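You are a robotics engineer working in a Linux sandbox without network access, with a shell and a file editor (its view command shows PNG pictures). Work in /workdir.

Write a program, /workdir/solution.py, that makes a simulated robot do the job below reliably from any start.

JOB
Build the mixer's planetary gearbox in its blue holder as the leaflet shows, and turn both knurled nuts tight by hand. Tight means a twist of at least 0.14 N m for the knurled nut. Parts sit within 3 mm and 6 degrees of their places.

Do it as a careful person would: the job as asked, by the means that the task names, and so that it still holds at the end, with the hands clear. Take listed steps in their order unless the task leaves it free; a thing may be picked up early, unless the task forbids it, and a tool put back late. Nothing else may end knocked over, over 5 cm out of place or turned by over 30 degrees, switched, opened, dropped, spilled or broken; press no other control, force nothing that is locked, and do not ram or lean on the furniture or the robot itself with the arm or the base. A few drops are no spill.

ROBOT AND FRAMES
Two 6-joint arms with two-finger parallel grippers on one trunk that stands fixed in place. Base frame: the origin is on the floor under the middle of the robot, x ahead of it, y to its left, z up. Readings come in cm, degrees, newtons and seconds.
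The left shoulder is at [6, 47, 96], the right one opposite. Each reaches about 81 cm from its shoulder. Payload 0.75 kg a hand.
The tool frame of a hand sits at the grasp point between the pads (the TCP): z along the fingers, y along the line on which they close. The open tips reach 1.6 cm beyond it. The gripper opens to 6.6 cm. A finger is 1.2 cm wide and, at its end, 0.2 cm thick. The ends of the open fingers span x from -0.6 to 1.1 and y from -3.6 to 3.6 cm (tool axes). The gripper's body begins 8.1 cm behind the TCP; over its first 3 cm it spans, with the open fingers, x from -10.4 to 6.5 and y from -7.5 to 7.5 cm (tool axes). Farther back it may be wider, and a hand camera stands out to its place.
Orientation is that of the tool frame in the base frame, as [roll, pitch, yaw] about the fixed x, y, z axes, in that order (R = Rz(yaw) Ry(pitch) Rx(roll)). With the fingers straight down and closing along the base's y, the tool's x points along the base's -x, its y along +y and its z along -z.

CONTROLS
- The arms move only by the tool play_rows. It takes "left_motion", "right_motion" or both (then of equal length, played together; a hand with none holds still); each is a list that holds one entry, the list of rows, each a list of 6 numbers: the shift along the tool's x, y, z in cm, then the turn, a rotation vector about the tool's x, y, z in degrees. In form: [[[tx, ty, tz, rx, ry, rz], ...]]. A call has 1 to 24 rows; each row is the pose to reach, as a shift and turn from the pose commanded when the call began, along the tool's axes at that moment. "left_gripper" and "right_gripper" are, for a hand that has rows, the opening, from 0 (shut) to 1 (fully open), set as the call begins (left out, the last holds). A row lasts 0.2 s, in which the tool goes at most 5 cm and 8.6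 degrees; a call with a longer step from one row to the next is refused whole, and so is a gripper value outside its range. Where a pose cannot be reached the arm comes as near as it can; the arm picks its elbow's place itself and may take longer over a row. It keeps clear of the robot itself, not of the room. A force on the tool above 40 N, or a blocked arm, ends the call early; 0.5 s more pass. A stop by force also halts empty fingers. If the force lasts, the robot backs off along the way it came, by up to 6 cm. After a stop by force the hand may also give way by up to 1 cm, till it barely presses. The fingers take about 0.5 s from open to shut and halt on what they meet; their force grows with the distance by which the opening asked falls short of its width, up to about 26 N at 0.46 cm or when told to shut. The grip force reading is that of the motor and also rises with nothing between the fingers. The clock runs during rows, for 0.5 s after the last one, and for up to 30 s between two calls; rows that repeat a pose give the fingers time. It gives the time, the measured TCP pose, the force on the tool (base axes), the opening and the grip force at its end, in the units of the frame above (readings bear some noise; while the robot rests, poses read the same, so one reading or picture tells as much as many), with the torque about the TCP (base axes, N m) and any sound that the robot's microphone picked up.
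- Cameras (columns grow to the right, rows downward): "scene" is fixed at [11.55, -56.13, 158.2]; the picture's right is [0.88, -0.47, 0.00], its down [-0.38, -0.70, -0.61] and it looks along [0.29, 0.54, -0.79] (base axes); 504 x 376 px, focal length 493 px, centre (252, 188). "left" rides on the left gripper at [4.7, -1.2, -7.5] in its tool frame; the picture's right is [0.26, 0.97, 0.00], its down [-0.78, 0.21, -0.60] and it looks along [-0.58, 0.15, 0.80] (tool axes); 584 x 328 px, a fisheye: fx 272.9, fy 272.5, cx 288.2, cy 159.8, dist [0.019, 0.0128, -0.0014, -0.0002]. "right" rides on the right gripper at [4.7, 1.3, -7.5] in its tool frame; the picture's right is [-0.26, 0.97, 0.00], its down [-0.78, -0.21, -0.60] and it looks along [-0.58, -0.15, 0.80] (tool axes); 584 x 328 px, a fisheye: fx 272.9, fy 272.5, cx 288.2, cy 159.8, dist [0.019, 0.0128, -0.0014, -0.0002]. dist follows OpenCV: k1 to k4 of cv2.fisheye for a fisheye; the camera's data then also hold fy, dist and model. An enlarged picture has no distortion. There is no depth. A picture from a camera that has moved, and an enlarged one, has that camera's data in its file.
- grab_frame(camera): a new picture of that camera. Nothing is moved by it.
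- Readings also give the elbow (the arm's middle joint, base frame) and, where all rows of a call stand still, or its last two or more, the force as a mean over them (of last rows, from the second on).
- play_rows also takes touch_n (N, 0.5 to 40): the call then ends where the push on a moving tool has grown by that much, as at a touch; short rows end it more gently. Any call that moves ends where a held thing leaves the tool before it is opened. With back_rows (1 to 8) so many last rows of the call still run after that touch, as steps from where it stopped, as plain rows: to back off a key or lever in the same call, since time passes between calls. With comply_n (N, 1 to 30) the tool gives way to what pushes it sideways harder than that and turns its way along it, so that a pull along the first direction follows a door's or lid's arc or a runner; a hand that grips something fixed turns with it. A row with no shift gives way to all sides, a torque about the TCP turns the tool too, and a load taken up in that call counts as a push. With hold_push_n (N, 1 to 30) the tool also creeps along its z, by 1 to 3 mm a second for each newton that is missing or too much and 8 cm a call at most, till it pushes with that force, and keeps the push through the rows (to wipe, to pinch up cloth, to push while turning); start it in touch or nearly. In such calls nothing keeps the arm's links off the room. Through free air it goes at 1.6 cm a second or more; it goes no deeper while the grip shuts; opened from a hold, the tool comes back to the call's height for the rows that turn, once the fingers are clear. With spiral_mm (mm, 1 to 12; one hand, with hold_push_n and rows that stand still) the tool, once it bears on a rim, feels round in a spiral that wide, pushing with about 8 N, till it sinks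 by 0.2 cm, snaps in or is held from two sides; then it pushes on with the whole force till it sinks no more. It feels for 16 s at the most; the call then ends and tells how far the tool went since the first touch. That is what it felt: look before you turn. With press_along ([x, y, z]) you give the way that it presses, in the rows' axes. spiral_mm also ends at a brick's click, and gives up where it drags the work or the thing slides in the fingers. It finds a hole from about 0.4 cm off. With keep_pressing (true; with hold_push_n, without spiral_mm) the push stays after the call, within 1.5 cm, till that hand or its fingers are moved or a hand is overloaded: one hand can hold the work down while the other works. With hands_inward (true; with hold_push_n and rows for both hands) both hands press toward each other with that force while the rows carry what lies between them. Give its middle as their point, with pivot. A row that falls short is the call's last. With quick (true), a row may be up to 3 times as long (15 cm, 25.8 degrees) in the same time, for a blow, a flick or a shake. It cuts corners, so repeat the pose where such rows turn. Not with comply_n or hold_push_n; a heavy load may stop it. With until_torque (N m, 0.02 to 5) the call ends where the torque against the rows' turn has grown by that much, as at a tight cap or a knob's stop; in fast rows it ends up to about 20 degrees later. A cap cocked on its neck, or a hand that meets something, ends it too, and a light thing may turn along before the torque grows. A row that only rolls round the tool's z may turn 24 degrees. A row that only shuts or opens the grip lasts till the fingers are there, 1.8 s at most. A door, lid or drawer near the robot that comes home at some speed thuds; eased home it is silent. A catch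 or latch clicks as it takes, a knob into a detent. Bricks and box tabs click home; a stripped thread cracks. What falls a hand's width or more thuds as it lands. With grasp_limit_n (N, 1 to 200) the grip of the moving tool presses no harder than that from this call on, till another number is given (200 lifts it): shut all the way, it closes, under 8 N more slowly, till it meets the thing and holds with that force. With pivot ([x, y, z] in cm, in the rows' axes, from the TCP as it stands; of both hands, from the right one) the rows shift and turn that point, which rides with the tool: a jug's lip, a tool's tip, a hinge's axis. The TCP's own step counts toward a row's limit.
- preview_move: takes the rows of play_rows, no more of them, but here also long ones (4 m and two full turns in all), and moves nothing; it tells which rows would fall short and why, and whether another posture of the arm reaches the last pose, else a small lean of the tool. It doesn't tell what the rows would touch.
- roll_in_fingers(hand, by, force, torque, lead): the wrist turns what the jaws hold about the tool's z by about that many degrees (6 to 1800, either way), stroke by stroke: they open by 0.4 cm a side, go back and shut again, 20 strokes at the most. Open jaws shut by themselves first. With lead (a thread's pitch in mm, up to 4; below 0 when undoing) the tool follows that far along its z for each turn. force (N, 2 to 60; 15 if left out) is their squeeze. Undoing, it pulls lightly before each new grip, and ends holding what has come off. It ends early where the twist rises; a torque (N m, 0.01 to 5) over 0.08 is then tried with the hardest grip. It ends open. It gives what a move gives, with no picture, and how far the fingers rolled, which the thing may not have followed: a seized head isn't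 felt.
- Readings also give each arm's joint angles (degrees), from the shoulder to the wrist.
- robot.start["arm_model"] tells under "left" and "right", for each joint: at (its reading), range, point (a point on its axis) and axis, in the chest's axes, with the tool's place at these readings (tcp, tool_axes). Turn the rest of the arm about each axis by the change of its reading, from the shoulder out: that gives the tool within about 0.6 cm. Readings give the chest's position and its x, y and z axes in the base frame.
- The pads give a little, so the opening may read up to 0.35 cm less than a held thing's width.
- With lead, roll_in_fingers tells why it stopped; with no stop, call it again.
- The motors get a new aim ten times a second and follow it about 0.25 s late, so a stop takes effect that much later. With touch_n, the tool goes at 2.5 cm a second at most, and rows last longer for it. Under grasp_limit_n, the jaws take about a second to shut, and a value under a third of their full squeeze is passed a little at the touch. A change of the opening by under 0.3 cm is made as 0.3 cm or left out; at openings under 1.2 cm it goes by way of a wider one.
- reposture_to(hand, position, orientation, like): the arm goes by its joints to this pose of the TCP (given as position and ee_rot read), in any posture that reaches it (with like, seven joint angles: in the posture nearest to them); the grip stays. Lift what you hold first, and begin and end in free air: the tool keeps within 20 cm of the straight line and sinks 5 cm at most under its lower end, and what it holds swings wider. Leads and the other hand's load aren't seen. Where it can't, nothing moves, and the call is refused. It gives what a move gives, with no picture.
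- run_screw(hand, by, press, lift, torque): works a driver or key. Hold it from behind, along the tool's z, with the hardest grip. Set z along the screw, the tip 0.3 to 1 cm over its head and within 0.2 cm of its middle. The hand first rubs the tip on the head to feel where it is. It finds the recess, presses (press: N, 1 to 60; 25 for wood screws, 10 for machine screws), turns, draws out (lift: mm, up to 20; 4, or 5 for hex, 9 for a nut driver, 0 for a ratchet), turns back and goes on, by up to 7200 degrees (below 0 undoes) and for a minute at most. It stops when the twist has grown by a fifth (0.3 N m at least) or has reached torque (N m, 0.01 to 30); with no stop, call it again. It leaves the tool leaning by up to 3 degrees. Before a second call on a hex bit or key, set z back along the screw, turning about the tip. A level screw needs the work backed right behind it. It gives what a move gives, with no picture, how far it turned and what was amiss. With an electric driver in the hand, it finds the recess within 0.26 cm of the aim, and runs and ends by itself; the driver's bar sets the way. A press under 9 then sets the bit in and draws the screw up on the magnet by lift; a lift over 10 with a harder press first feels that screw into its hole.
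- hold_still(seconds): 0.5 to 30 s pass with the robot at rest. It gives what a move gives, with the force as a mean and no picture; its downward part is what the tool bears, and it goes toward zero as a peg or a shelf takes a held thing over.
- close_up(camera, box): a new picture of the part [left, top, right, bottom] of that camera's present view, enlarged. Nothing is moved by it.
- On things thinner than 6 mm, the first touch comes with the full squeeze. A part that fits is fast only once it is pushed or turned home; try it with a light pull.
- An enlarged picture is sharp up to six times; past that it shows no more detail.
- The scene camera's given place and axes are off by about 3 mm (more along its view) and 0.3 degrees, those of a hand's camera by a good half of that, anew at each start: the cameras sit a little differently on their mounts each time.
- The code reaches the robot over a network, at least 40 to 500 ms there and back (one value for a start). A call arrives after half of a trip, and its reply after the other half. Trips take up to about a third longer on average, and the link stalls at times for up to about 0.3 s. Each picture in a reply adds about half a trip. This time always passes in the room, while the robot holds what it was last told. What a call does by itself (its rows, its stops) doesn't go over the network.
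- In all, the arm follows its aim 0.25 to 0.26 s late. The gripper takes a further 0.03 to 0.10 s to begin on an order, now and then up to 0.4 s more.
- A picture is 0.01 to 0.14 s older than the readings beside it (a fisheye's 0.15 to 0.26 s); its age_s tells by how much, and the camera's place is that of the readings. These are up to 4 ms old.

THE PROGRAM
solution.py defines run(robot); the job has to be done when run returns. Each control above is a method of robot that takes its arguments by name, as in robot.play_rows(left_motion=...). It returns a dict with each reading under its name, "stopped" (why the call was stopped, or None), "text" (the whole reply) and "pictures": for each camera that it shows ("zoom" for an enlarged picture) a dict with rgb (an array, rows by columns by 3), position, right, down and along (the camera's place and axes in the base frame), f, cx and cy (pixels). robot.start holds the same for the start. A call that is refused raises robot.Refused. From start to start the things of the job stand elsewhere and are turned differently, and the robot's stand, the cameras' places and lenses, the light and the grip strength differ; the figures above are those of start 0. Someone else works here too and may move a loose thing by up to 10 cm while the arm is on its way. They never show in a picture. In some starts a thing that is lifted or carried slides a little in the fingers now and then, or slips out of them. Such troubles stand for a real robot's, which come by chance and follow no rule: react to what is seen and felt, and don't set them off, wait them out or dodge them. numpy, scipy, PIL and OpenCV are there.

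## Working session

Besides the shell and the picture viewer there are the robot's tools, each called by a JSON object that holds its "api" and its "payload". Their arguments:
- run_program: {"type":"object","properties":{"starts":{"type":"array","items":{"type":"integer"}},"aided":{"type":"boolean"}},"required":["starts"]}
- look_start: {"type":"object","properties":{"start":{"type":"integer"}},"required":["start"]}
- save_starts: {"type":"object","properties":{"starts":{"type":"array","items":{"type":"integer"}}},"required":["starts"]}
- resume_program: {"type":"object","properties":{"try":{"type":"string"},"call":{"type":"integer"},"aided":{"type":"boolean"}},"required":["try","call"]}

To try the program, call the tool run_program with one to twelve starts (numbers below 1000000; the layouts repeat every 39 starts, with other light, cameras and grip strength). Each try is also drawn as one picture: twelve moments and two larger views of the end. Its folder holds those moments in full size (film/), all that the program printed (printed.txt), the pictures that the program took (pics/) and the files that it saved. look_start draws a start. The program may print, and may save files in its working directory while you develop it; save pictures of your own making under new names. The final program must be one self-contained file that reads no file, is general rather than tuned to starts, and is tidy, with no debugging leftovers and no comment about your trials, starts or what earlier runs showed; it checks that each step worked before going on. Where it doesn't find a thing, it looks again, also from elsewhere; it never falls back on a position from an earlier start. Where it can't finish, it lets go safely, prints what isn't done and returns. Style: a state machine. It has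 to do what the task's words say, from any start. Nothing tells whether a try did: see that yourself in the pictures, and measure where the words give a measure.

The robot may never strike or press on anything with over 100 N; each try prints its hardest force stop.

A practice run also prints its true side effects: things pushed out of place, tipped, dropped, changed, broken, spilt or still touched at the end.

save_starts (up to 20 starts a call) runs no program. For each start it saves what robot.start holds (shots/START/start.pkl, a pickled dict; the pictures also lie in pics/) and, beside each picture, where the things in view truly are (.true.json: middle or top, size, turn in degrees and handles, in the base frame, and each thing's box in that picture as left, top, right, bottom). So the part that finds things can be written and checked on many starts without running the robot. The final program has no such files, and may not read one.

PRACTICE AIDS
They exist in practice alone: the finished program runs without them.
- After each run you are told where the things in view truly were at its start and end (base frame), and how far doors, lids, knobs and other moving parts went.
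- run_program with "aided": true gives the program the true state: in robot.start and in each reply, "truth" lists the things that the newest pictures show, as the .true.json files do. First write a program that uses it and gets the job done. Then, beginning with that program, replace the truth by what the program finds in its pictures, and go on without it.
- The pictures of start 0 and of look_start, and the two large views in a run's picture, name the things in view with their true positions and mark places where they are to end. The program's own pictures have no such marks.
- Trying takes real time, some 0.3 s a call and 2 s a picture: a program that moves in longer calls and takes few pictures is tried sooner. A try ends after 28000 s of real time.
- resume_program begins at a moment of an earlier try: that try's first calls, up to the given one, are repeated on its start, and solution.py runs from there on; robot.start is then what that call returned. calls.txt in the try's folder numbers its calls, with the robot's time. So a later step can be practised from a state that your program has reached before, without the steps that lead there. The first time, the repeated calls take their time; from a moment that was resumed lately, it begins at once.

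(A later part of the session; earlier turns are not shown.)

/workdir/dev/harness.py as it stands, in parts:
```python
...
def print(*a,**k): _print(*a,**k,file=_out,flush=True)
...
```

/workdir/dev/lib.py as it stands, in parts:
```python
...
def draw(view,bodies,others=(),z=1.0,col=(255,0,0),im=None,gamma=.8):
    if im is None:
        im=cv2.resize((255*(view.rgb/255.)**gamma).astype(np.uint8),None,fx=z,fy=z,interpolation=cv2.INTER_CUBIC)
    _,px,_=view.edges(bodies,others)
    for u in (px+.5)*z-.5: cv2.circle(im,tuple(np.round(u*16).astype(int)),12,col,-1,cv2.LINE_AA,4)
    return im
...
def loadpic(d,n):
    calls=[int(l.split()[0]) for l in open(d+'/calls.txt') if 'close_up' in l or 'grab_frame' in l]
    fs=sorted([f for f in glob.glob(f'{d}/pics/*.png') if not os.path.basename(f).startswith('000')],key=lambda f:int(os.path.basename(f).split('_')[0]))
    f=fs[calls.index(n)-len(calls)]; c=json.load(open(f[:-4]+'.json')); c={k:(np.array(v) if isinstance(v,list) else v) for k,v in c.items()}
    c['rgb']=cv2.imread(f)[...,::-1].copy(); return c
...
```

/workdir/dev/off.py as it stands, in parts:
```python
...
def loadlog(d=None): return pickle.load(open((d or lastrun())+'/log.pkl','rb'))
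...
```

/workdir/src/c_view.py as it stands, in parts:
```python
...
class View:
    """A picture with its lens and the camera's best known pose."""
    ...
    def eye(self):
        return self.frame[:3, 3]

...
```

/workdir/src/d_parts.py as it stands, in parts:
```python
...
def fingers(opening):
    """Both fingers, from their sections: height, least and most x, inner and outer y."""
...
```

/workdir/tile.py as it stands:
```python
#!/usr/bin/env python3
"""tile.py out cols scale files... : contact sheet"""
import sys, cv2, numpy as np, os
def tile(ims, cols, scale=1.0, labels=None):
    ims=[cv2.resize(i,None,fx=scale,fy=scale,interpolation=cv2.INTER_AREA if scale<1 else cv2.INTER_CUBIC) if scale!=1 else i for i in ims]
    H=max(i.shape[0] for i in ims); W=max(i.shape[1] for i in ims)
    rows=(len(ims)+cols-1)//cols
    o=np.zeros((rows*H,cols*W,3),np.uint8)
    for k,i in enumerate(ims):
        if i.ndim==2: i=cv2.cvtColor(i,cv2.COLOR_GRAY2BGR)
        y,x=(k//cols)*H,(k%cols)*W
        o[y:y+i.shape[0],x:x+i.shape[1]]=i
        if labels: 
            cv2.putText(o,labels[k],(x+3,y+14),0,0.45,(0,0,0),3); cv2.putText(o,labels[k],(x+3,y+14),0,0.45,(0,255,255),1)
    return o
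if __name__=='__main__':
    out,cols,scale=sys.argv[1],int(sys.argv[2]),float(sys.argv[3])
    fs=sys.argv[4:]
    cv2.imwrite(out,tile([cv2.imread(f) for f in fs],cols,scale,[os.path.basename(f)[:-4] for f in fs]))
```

```bash
cd /workdir; ls runs/026_start{1,2,5}/state_*|tr '\n' ' '; ls runs/026_start1 | grep -v dbg_ | grep -v state_; cat runs/026_start1/notes.txt | grep -v ident | tail -40 | cut -c1-260; grep -n "STOCK" runs/026_start{1,2,5}/notes.txt | cut -c1-400
```

```text
runs/026_start1/state_0154.pkl runs/026_start1/state_0274.pkl runs/026_start1/state_0328.pkl runs/026_start1/state_0383.pkl runs/026_start1/state_0420.pkl runs/026_start1/state_0456.pkl runs/026_start1/state_0507.pkl runs/026_start1/state_0546.pkl runs/026_start1/state_0595.pkl runs/026_start1/state_0641.pkl runs/026_start1/state_0677.pkl runs/026_start1/state_0717.pkl runs/026_start1/state_0759.pkl runs/026_start1/state_0808.pkl runs/026_start1/state_0844.pkl runs/026_start1/state_0891.pkl runs/026_start1/state_0970.pkl runs/026_start2/state_0183.pkl runs/026_start2/state_0221.pkl runs/026_start2/state_0261.pkl runs/026_start2/state_0310.pkl runs/026_start2/state_0351.pkl runs/026_start2/state_0386.pkl runs/026_start2/state_0418.pkl runs/026_start2/state_0455.pkl runs/026_start2/state_0544.pkl runs/026_start2/state_0587.pkl runs/026_start2/state_0634.pkl runs/026_start2/state_0679.pkl runs/026_start2/state_0720.pkl runs/026_start2/state_0789.pkl runs/026_start2/state_0827.pkl runs/026_start2/state_0876.pkl runs/026_start2/state_0995.pkl runs/026_start5/state_0088.pkl runs/026_start5/state_0171.pkl runs/026_start5/state_0208.pkl runs/026_start5/state_0319.pkl runs/026_start5/state_0359.pkl runs/026_start5/state_0396.pkl runs/026_start5/state_0432.pkl runs/026_start5/state_0461.pkl runs/026_start5/state_0518.pkl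 runs/026_start5/state_0554.pkl runs/026_start5/state_0594.pkl runs/026_start5/state_0627.pkl runs/026_start5/state_0726.pkl runs/026_start5/state_0781.pkl runs/026_start5/state_0814.pkl runs/026_start5/state_0861.pkl runs/026_start5/state_0904.pkl calls.txt
film
film.png
log.pkl
notes.txt
pics
printed.txt
solution.py
848: locate end cover 0.81 [-0.    0.08  0.06 -0.46 -0.38  0.1 ] steel
851: locate end cover 0.78 [-0.02  0.08 -0.01  0.72 -0.22 -0.11] steel
860: opening 5.46 [-0.08  0.04  0.01  0.84 -0.04  0.86]
863: grip 0.67 [ 0.06 -0.06  0.   -0.25  0.04 -0.37]
865: gearbox 0.67 59 [-0.03 -0.13  0.14  0.74 -0.44 -0.05]
865: carrier 0.22 [ -0.     0.     0.    -0.    -0.   -40.37]
865: grip 0.74 [ 0.01 -0.01  0.01 -0.42  0.1   0.42]
865: seen [-0.03 -0.25 -4.04  0.51 -0.21 -0.68] over entry 1.19
868: gearbox 0.69 73 [-0.04  0.01 -0.19 -0.34 -0.31  0.14]
868: carrier 0.23 [-0.01 -0.    0.    0.   -0.   17.21]
868: grip 0.74 [-0.   -0.   -0.   -0.23  0.02  0.09]
868: seen [-0.13 -0.1  -3.69  0.07 -0.78 -0.27] over entry 0.84
884: down 0.84/0.16/0 0.61/0.04/-2 0.43/0.10/1 0.03/0.08/-1 -0.01/0.04/1 -0.54/0.05/-1 -0.97/0.12/1 -1.20/0.17/1 -1.70/0.02/0 -1.94/0.00/0 -2.38/0.03/0 -2.40/0.03/1 -2.65/0.13/2 -2.66/0.15/4 -2.79/0.11/4 -2.79/0.10/4 -2.83/0.12/7 left 0.02
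886: gearbox 0.59 212 [ 0.04  0.06  0.24  0.2  -0.46 -0.64]
886: carrier 0.00 [0. 0. 0. 0. 0. 0.]
886: grip 0.60 [-0.04  0.07 -0.02 -0.14 -0.36 -1.67] SLID 0.72 [ 0.04  0.02  0.16 -2.07 -3.19 -1.32]
886: seen [ 0.06 -0.07 -0.    0.01  0.94 -0.55] over entry -2.85
   truth [45.0, -4.5, 83.3] [82.4, 84.2] yaw 90.0 tilt 1
891: gearbox 0.64 734 [-0.09  0.06 -0.06 -0.91  0.38  0.58]
891: placed 0.81 [ 0.01 -0.    0.   -0.19 -0.58 -0.09]
   TRUTH [45.0, -4.4, 83.3] [82.4, 84.1] tilt 0 seat z 82.41 
891: == small bearing right -10 110 10 0.26
896: locate small bearing 0.74 [ 0.02 -0.09 -0.25 -0.71  0.06  0.  ] red
899: locate small bearing 0.61 [-0.    0.02  0.14  0.64  0.    0.  ] red
905: opening 2.10 [ 0.06 -0.02 -0.03  0.53 -0.1   0.29]
908: grip 0.55 [ 0.04 -0.09 -0.03  0.07  0.01 -0.  ]
910: gearbox 0.66 664 [ 0.1   0.16  0.13 -0.3  -0.73  0.07]
910: grip 0.70 [-0.01 -0.01  0.01 -0.01 -0.03 -0.  ]
910: seen [ 0.17 -0.16 -3.55 -0.35 -0.3  -0.1 ] over entry 1.60
914: gearbox 0.64 723 [ 0.02  0.02 -0.01  0.04  0.05  0.07]
914: grip 0.69 [ 0.   -0.    0.    0.01 -0.   -0.  ]
914: seen [-0.   -0.14 -2.56  0.52 -0.33 -0.03] over entry 0.61
963: down 0.61/0.14/0 0.42/0.18/-0 0.10/0.18/0 0.11/0.10/1 0.11/0.05/0 0.11/0.05/1 -0.11/0.01/0 -0.11/0.00/1 -0.10/0.11/4 -0.10/0.11/3 -0.12/0.21/8 -0.13/0.04/5 -0.12/0.11/2 -0.13/0.12/3 -0.13/0.04/4 -0.13/0.04/5 -0.13/0.04/6 -0.13/0.17/3 -0.13/0.17/6 -0.14/0.
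965: gearbox 0.70 769 [ 0.03  0.01 -0.01 -0.1   0.37  0.15]
965: grip 0.62 [-0.01 -0.01 -0.   -0.    0.06 -0.  ]
965: seen [ 0.03 -0.01 -0.47  1.86 -0.98  1.13] over entry -1.48
   truth [45.1, -4.4, 84.2] [83.8, 84.6] yaw 134.0 tilt 3
970: gearbox 0.72 1286 [ 0.02 -0.02 -0.03  0.14 -0.17 -0.34]
970: placed 0.71 [ 0.04  0.02  0.18  0.18 -0.09  0.  ]
   TRUTH [45.1, -4.4, 83.7] [83.4, 84.1] tilt 0 seat z 83.29 
runs/026_start1/notes.txt:165:154: STOCK [('black planet carrier', [48.9, -27.9, 76.0]), ('knurled nut', [43.0, -24.7, 74.0]), ('knurled nut', [47.9, -14.6, 74.0])] 19
runs/026_start2/notes.txt:205:183: STOCK [('knurled nut', [43.0, -7.7, 74.0]), ('black planet carrier', [51.1, -20.1, 76.0]), ('knurled nut', [37.1, -17.8, 74.0])] 19
runs/026_start5/notes.txt:59:88: STOCK [('knurled nut', [44.0, -14.2, 74.0]), ('output carrier', [45.8, -3.9, 74.6]), ('black planet carrier', [49.7, -19.3, 76.0]), ('knurled nut', [38.1, -23.9, 74.0])] 19
```

```bash
cd /workdir; grep -v ident runs/026_start7/notes.txt | cut -c1-240 | head -70
```

```text
23: fingers 0.50 [0.15 0.04 0.22] 7
23: [ 0.59  1.45 -1.73 -1.27  1.6   2.39] [49.82  0.4  74.  ] 0.18
43: fingers 0.95 [-0.18 -0.02 -0.28] 14
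43: [-0.77 -0.24  0.18  2.92  0.61 -0.78] [49.79  0.67 74.01] -0.03
47: block 0.79 288 8.98
47: block 0.79 288 6.97
55: block 0.80 324 8.87
55: block 0.80 323 8.30
61: block 0.68 185 15.69
104: block 0.78 283 8.93
104: block 0.78 283 6.95
111: block 0.79 324 8.79
111: block 0.79 323 8.02
117: block 0.70 178 15.53
142: block 0.70 146 9.63
158: block 0.72 315 18.79
163: STOCK [('knurled nut', [44.3, -20.6, 74.0]), ('black planet carrier', [55.9, -18.1, 76.0]), ('knurled nut', [50.1, -8.7, 74.0])] 19
163: == housing left -20 120 120 0.41
166: locate housing 0.73 [-0.04 -0.31  0.12 -0.03 -0.01  0.06] steel
169: locate housing 0.76 [-0.05  0.05  0.03  0.    0.06  0.05] steel
176: opening 5.53 [ 0.04 -0.02 -0.1  -0.88  0.38  0.63]
179: grip 0.28 [ 0.06 -0.11 -0.02 -0.15 -0.01  0.66] SLID 0.73 [ 0.2  -0.18 -0.03 -0.11 -0.54  0.05]
181: gearbox 0.80 29 [ 0.34 -0.15 -0.09  0.1   0.03  0.05]
181: grip 0.66 [-0.    0.01  0.02  0.05 -0.01 -0.05]
181: seen [ 0.28 -0.24 -6.35 -0.17  0.25 -0.12] over entry 5.15
188: gearbox 0.79 56 [ 0.03  0.03  0.14  0.03  0.09 -0.03]
188: grip 0.76 [-0.   -0.   -0.03  0.01  0.01  0.02]
188: seen [ 0.04  0.04 -1.57 -0.21 -0.45  0.07] over entry 0.37
195: down 0.37/0.06/0 0.22/0.08/0 0.21/0.22/1 0.10/0.20/0 -0.22/0.13/-0 -0.42/0.19/1 -0.86/0.18/1 -1.23/0.09/0 left -0.03
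196: gearbox 0.64 74 [-0.04  0.01  0.   -0.11 -0.18  0.  ]
196: grip 0.70 [ 0.02 -0.04 -0.02 -0.72 -0.57 -0.27]
196: seen [-0.01 -0.    0.03 -0.2  -0.71  0.9 ] over entry -1.23
   truth [50.2, 0.5, 80.2] [76.4, 84.0] yaw 89.0 tilt 1
201: gearbox 0.70 727 [ 0.03 -0.09 -0.03  0.13  0.22 -0.33]
201: placed 0.78 [ 0.01 -0.01 -0.02 -0.08 -0.13 -0.06]
   TRUTH [50.1, 0.5, 80.2] [76.4, 83.9] tilt 0 seat z 76.41 
201: == large bearing left -20 90 110 0.47
203: locate large bearing 0.82 [ 0.62 -0.02  0.09 -0.63 -0.01  0.  ] red
206: locate large bearing 0.85 [ 0.02  0.01  0.03 -0.4  -0.16  0.  ] red
215: opening 0.09 [ 0.12 -0.05 -0.04 -0.45 -1.02  0.6 ]
pick: the fingers did not shut on the large bearing
224: == large bearing left -20 90 110 0.42
226: locate large bearing 0.85 [-0.04 -0.01  0.1  -0.55 -0.02  0.  ] red
229: locate large bearing 0.86 [-0.01  0.01  0.02  0.07  0.14  0.  ] red
246: opening 0.00 [-0.04  0.09 -0.21  1.23 -0.57  0.26]
pick: the fingers did not shut on the large bearing
254: == large bearing left -20 90 110 0.42
256: locate large bearing 0.86 [-0.06 -0.02  0.11 -0.48  0.2  -0.  ] red
259: locate large bearing 0.86 [-0.03  0.05 -0.    0.19  0.21  0.  ] red
275: opening 0.00 [-0.06  0.05 -0.3   0.88 -0.63  0.58]
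pick: the fingers did not shut on the large bearing
284: == large bearing left -20 90 110 0.42
286: locate large bearing 0.84 [-0.06 -0.02  0.1  -0.24  0.47 -0.  ] red
289: locate large bearing 0.86 [-0.05  0.05 -0.12 -0.19 -0.13  0.  ] red
294: opening 0.00 [-0.05 -0.1   0.   -0.05 -0.38 -0.13]
pick: the fingers did not shut on the large bearing
302: == large bearing left -20 90 110 0.42
304: locate large bearing 0.86 [-0.06 -0.03  0.12 -0.63  0.05  0.  ] red
307: locate large bearing 0.86 [-0.01  0.01  0.01  0.15  0.32  0.  ] red
315: opening 0.00 [ 0.01 -0.08  0.15  0.53 -0.08 -0.71]
pick: the fingers did not shut on the large bearing
323: == large bearing left -20 80 110 0.42
325: locate large bearing 0.84 [-0.07 -0.02  0.09 -0.55  0.03  0.  ] red
328: locate large bearing 0.85 [-0.01 -0.03 -0.01  0.    0.15  0.  ] red
337: opening 0.00 [-0.04 -0.04 -0.11  0.47 -0.51 -0.2 ]
pick: the fingers did not shut on the large bearing
Not done: large bearing, output carrier, steel planet, steel planet, steel planet, steel planet, tall black ring gear, black planet carrier, bronze planet, bronze planet, bronze planet, short bronze ring gear, motor pinion, end cover, small
```

```bash
cd /workdir; grep -h "fingers [0-9]" runs/02[3-6]_*/notes.txt; python3 tile.py v/a.png 2 0.8 runs/026_start7/dbg_00{07,19,21,23}.jpg 2>&1 | tail -1; ls runs/026_start7/dbg_00[0-4]*
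```

```text
23: fingers 0.68 [0.19 0.1  0.09]
44: fingers 0.74 [ 0.1   0.08 -0.37]
23: fingers 0.70 [ 0.07 -0.22 -0.29]
43: fingers 0.74 [ 0.26  0.06 -0.61]
23: fingers 0.68 [ 0.11 -0.03 -0.35]
43: fingers 0.68 [-0.05 -0.03 -0.4 ]
24: fingers 0.62 [0.18 0.1  0.1 ]
45: fingers 0.74 [ 0.1   0.08 -0.37]
24: fingers 0.71 [ 0.07 -0.22 -0.29]
44: fingers 0.73 [ 0.26  0.06 -0.61]
24: fingers 0.76 [ 0.17 -0.01 -0.51]
44: fingers 0.67 [-0.05 -0.03 -0.39]
23: fingers 0.90 [-0.1  -0.24  0.  ]
44: fingers 0.93 [-0.11 -0.02 -0.12]
23: fingers 0.93 [-0.02 -0.01  0.16]
43: fingers 0.92 [-0.14  0.16 -0.24]
23: fingers 0.92 [0.01 0.1  0.09]
43: fingers 0.95 [-0.3  -0.11 -0.25]
23: fingers 0.95 [ 0.06 -0.14 -0.35]
44: fingers 0.90 [-0.03 -0.17 -0.21]
23: fingers 0.94 [-0.1   0.    0.15]
44: fingers 0.94 [-0.16 -0.06 -0.09]
23: fingers 0.95 [-0.18  0.02  0.17]
43: fingers 0.91 [ 0.14 -0.   -0.43]
23: fingers 0.49 [0.14 0.05 0.25]
43: fingers 0.95 [-0.18 -0.02 -0.28]
23: fingers 0.95 [-0.1   0.21 -0.03]
43: fingers 0.92 [-0.08 -0.12  0.06]
23: fingers 0.92 [-0.1  -0.24  0.  ] 7
44: fingers 0.92 [-0.11 -0.02 -0.12] 14
23: fingers 0.95 [0.08 0.12 0.28] 7
44: fingers 0.93 [-0.03  0.07 -0.14] 14
23: fingers 0.93 [-0.02 -0.01  0.16] 7
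43: fingers 0.92 [-0.14  0.16 -0.24] 14
23: fingers 0.94 [ 0.04  0.01 -0.28] 7
43: fingers 0.92 [-0.18 -0.04 -0.18] 14
23: fingers 0.93 [-0.1   0.    0.15] 7
44: fingers 0.94 [-0.16 -0.06 -0.09] 14
23: fingers 0.95 [-0.18  0.02  0.17] 7
43: fingers 0.91 [ 0.14 -0.   -0.43] 14
23: fingers 0.50 [0.15 0.04 0.22] 7
43: fingers 0.95 [-0.18 -0.02 -0.28] 14
23: fingers 0.94 [-0.1   0.21 -0.03] 7
43: fingers 0.93 [-0.08 -0.12  0.06] 14

runs/026_start7/dbg_0002.jpg
runs/026_start7/dbg_0006.jpg
runs/026_start7/dbg_0009.jpg
runs/026_start7/dbg_0011.jpg
runs/026_start7/dbg_0013.jpg
runs/026_start7/dbg_0016.jpg
runs/026_start7/dbg_0018.jpg
runs/026_start7/dbg_0019.jpg
runs/026_start7/dbg_0023.jpg
runs/026_start7/dbg_0026.jpg
runs/026_start7/dbg_0029.jpg
runs/026_start7/dbg_0031.jpg
runs/026_start7/dbg_0033.jpg
runs/026_start7/dbg_0036.jpg
runs/026_start7/dbg_0038.jpg
runs/026_start7/dbg_0039.jpg
runs/026_start7/dbg_0043.jpg
runs/026_start7/dbg_0047.jpg
runs/026_start7/dbg_0048.jpg
runs/026_start7/dbg_0049.jpg
```

View /workdir/v/a.png

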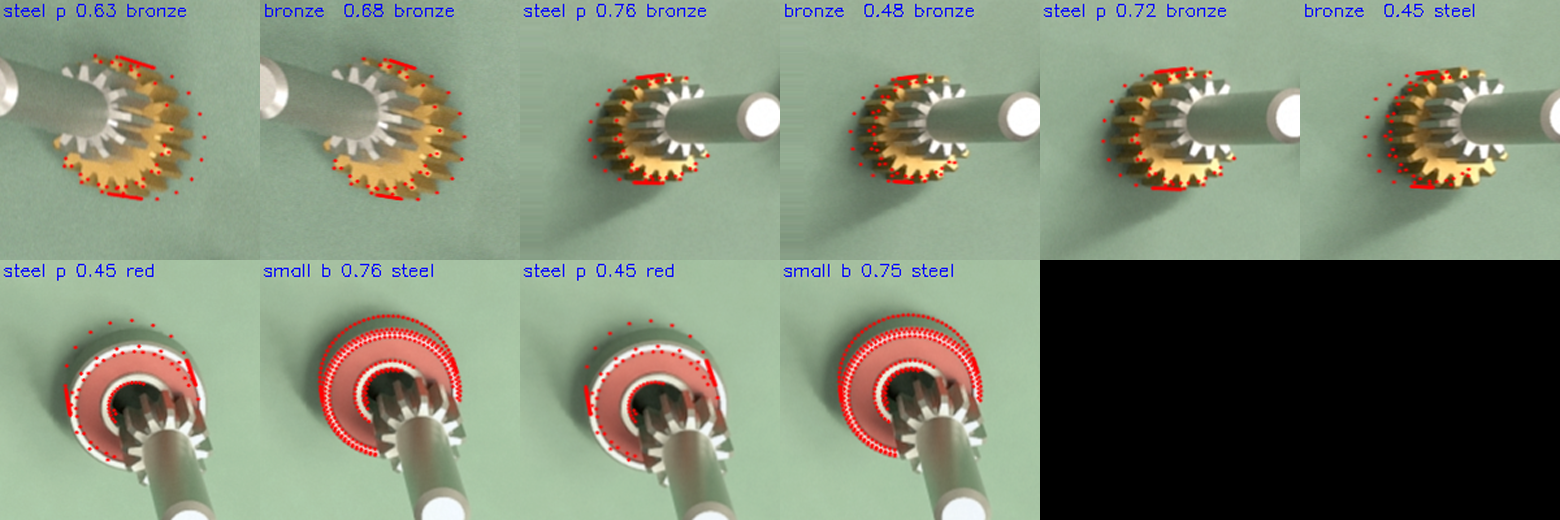

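```bash
cd /workdir; cat tile.py; rm v/a.png; python3 tile.py v/a.png 2 0.9 runs/026_start7/dbg_00{19,23,39,43}.jpg && echo ok; grep -n "close_up" runs/026_start7/calls.txt | head -12 | cut -c1-150
```

```text
#!/usr/bin/env python3
"""tile.py out cols scale files... : contact sheet"""
import sys, cv2, numpy as np, os
def tile(ims, cols, scale=1.0, labels=None):
    ims=[cv2.resize(i,None,fx=scale,fy=scale,interpolation=cv2.INTER_AREA if scale<1 else cv2.INTER_CUBIC) if scale!=1 else i for i in ims]
    H=max(i.shape[0] for i in ims); W=max(i.shape[1] for i in ims)
    rows=(len(ims)+cols-1)//cols
    o=np.zeros((rows*H,cols*W,3),np.uint8)
    for k,i in enumerate(ims):
        if i.ndim==2: i=cv2.cvtColor(i,cv2.COLOR_GRAY2BGR)
        y,x=(k//cols)*H,(k%cols)*W
        o[y:y+i.shape[0],x:x+i.shape[1]]=i
        if labels: 
            cv2.putText(o,labels[k],(x+3,y+14),0,0.45,(0,0,0),3); cv2.putText(o,labels[k],(x+3,y+14),0,0.45,(0,255,255),1)
    return o
if __name__=='__main__':
    out,cols,scale=sys.argv[1],int(sys.argv[2]),float(sys.argv[3])
    fs=sys.argv[4:]
    cv2.imwrite(out,tile([cv2.imread(f) for f in fs],cols,scale,[os.path.basename(f)[:-4] for f in fs]))
ok
2:2 0.7 s close_up
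6:6 14.9 s close_up
7:7 15.4 s close_up
9:9 18.8 s close_up
11:11 24.0 s close_up
13:13 28.4 s close_up
16:16 36.5 s close_up
18:18 39.9 s close_up
19:19 40.6 s close_up
23:23 54.2 s close_up
26:26 65.8 s close_up
27:27 66.4 s close_up
```

```bash
cd /workdir; python3 - <<'E'
exec(open('dev/lib.py').read())
d='runs/026_start7'
L=[l for l in loadlog(d) if 'fit' in l and l['bodies'][0][0]==6.6]
ims=[]
for l in L:
    v=View(loadpic(d,l['fit']),l['frame'])
    im=draw(v,[(fingers(6.6),l['motion'])],z=1.2); im=draw(v,[(fingers(6.6),np.eye(4))],z=1.2,col=(0,255,255),im=im); ims.append(im[...,::-1]); print(l['fit'],l['match'])
from tile import tile
cv2.imwrite('v/a.png',tile(ims,2))
E
```

```text
7 0.4968621731559885
19 0.4968621731559885
27 0.9485084166762175
39 0.9485084166762175
```

View /workdir/v/a.png

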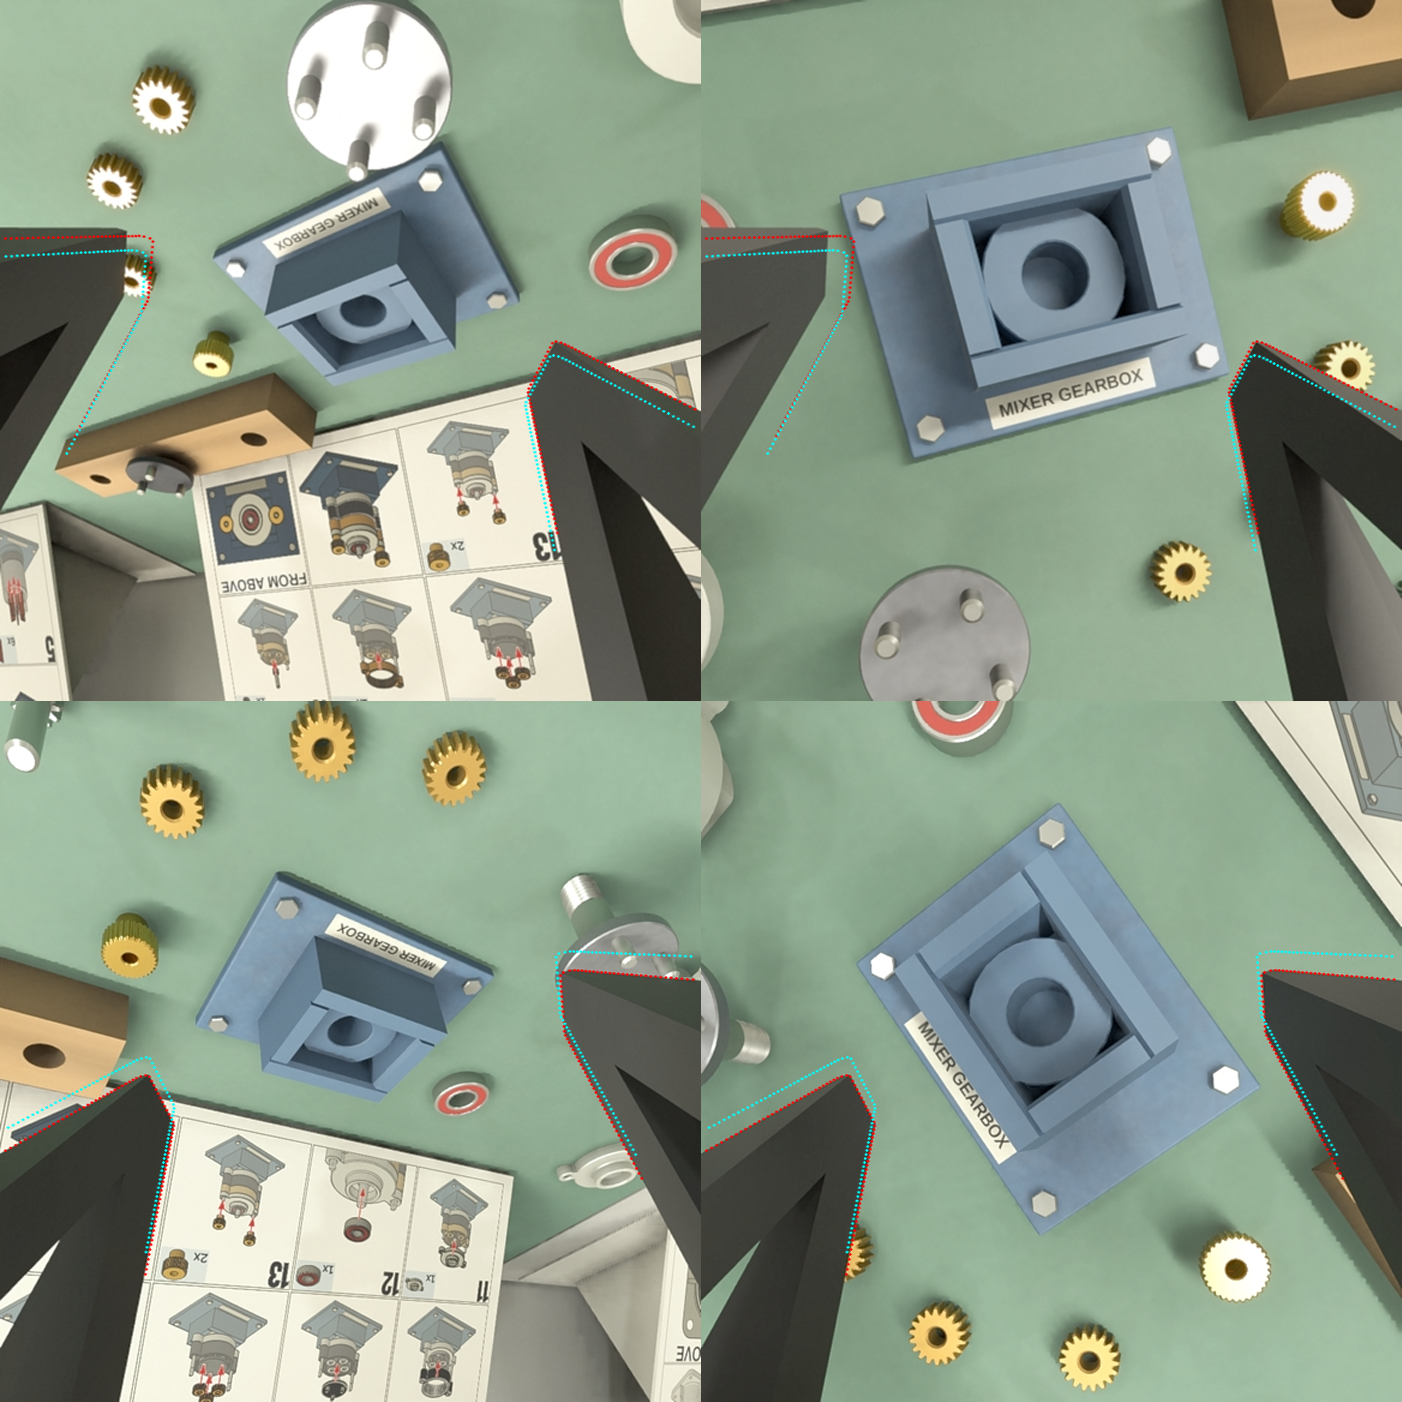

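```bash
cd /workdir; grep -v ident runs/026_start8/notes.txt | cut -c1-330 | awk -F: '($1>=325 && $1<=450) || /TRUTH|truth|^[a-z]/' | tail -75
```

```text
   truth [50.0, 0.6, 80.2] [76.4, 83.9] yaw -89.0 tilt 0
   TRUTH [50.1, 0.6, 80.2] [76.4, 83.9] tilt 0 seat z 76.40 
   truth [50.0, 0.5, 79.0] [78.5, 79.5] yaw 172.0 tilt 2
   TRUTH [50.1, 0.5, 78.6] [78.1, 79.0] tilt 0 seat z 78.10 
325: opening 4.22 [ 0.01 -0.01 -0.03 -0.28 -0.68  1.23]
328: grip 0.80 [ 0.02 -0.04 -0.02 -0.14 -0.59 -0.04]
331: gearbox 0.73 174 [ 0.    0.08 -0.07  0.08  0.22 -0.01]
331: grip 0.68 [-0.02 -0.   -0.01  0.01  0.21  0.03]
331: seen [-0.11 -0.09 -5.99  0.2   0.33  0.12] over entry 1.79
337: gearbox 0.71 249 [-0.04 -0.01 -0.   -0.01 -0.01 -0.01]
337: grip 0.64 [-0.01  0.   -0.01  0.02  0.05 -0.02]
337: seen [-0.04 -0.22 -4.63  0.    0.05 -0.13] over entry 0.43
354: down 0.43/0.23/0 0.30/0.02/-0 0.26/0.02/-1 0.16/0.05/-0 -0.14/0.10/-1 -0.17/0.11/-1 -0.49/0.11/0 -0.68/0.08/0 -1.04/0.15/0 -1.18/0.17/1 -1.59/0.09/1 -2.08/0.12/-1 -2.24/0.07/2 -2.49/0.11/1 -2.75/0.08/1 -3.58/0.21/0 -3.65/0.12/2 -4.01/0.12/2 left -0.11
355: gearbox 0.71 493 [-0.04 -0.02 -0.   -0.01 -0.34 -0.02]
355: grip 0.73 [-0.01 -0.02  0.02 -0.2   0.16  0.06]
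355: seen [ 0.07  0.01 -0.24  0.67 -1.57 -0.52] over entry -3.96
   truth [50.1, 0.5, 78.0] [74.9, 81.0] yaw -28.0 tilt 2
360: gearbox 0.66 901 [0.02 0.03 0.05 0.17 0.4  0.23]
360: carrier 0.85 [-0.01  0.01 -0.   -0.   -0.    0.8 ]
360: placed 0.85 [ 0.01 -0.   -0.   -0.04 -0.15 -0.01]
   TRUTH [50.1, 0.5, 77.8] [74.8, 80.8] tilt 0 seat z 74.80 
360: == steel planet left -20 90 230 0.55
365: locate steel planet 0.88 [-0.   -0.01 -0.21  0.01  0.01 19.95] steel
368: locate steel planet 0.78 [ 0.02 -0.08  0.32 -0.2  -0.23 -0.03] steel
374: opening 1.61 [ 0.07 -0.07  0.13 -0.02 -0.26  0.09]
377: grip 0.77 [ 0.02 -0.08 -0.   -0.01 -0.01 -0.16]
379: gearbox 0.74 441 [ 0.12 -0.02  0.01 -0.14  0.31  0.06]
379: carrier 0.83 [-0.01  0.   -0.    0.   -0.    0.06]
379: grip 0.78 [-0.    0.    0.   -0.01  0.    0.12]
379: seen [ 0.04 -0.15 -4.31  0.06 -0.08  0.04] over entry 3.16
384: gearbox 0.74 481 [ 0.01 -0.01  0.02 -0.    0.04 -0.02]
384: carrier 0.81 [-0.01  0.    0.   -0.   -0.   39.49]
384: grip 0.76 [-0.   -0.   -0.01 -0.01  0.   -0.04]
384: seen [ 1.   -0.23 -1.82 -0.17 -0.34  0.22] over entry 0.67
394: down 0.67/1.03/0 0.52/0.31/1 0.31/0.23/2 0.08/0.04/-2 0.00/0.03/-0 -0.02/0.14/0 -0.09/0.11/1 -0.11/0.06/0 -0.12/0.06/1 -0.18/0.07/1 -0.51/0.05/3 left -0.06
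396: gearbox 0.57 415 [-0.08  0.02 -0.03 -0.3  -0.45 -0.04]
396: carrier 0.73 [ -0.03   0.05   0.    -0.    -0.   -40.2 ]
396: grip 0.78 [-0.   -0.   -0.01 -0.01 -0.    0.08]
396: seen [-1.13  0.14 -0.68  0.38 -0.26 -0.58] over entry -0.47
   truth [50.4, -0.8, 80.9] [80.3, 81.5] yaw 143.0 tilt 1
   truth [36.5, -17.3, 74.6] [74.0, 75.2] yaw -84.0 tilt 0
   truth [44.1, -29.9, 74.6] [74.0, 75.2] yaw -99.0 tilt 0
   truth [36.2, -25.7, 74.6] [74.0, 75.2] yaw 51.0 tilt 0
401: gearbox 0.65 1053 [ 0.06  0.02 -0.05  0.16  0.16 -0.02]
401: carrier 0.56 [ 0.02 -0.    0.    0.    0.    0.21]
401: placed 0.20 [ 0.09 -0.15  0.54  0.01 -0.01  5.54]
   TRUTH [50.5, -1.0, 80.3] [79.7, 80.9] tilt 0 seat z 79.65 
401: == steel planet right -25 20 0 0.63
405: locate steel planet 0.88 [-0.25 -0.09 -0.32 -0.04 -0.01  0.08] steel
408: locate steel planet 0.75 [-0.02  0.04  0.33  0.23 -0.09 20.02] steel
415: opening 1.61 [ 0.09 -0.05  0.04  0.02 -0.05  0.21]
418: grip 0.74 [-0.01  0.02 -0.01  0.01  0.03 -0.63]
421: gearbox 0.64 680 [-0.05  0.05 -0.08 -0.14 -0.13 -0.1 ]
421: carrier 0.56 [ 0.01 -0.   -0.    0.    0.    0.17]
421: grip 0.60 [-0.   -0.01  0.   -0.01 -0.02  0.29]
421: seen [ 0.12  0.   -4.2   0.32 -0.06 -0.21] over entry 3.05
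425: gearbox 0.60 743 [-0.04  0.03 -0.06 -0.04  0.08 -0.02]
425: carrier 0.47 [ 0.02 -0.    0.    0.    0.    0.69]
425: grip 0.59 [ 0.   -0.   -0.01 -0.01 -0.02 -0.4 ]
425: seen [ 0.09 -0.01 -1.85  0.35  0.08 -0.32] over entry 0.70
444: down 0.70/0.09/0 0.56/0.13/0 0.25/0.10/1 0.24/0.07/2 0.19/0.10/3 0.20/0.12/2 0.16/0.22/4 0.06/0.24/3 -0.03/0.10/2 -0.04/0.08/2 -0.05/0.24/-1 -0.06/0.21/1 -0.08/0.02/-0 -0.10/0.04/2 -0.12/0.06/2 -0.19/0.07/4 -0.22/0.10/2 -0.31/0.16/3 -0.36/0.18/3 -0.45/0.12/3 left -0.00
446: gearbox 0.49 763 [-0.05 -0.08  0.06  0.09 -0.17 -0.36]
446: carrier 0.44 [-0.05 -0.04  0.    0.   -0.   -8.59]
446: grip 0.27 [ 0.04 -0.02 -0.   -0.01  0.   -1.44]
insert: the steel planet is not in the fingers
450: grip 0.11 [ 0.04  0.01 -0.   -0.   -0.01 -1.06]
set_down: the steel planet is not in the fingers
set_down: the steel planet is not in the fingers
set_down: the steel planet is not in the fingers
set_down: the steel planet is not in the fingers
set_down: the steel planet is not in the fingers
```

```bash
cd /workdir; python3 tile.py v/a.png 2 0.8 runs/026_start8/dbg_0{379,384,396,401}.jpg && echo ok
```

```text
ok
```

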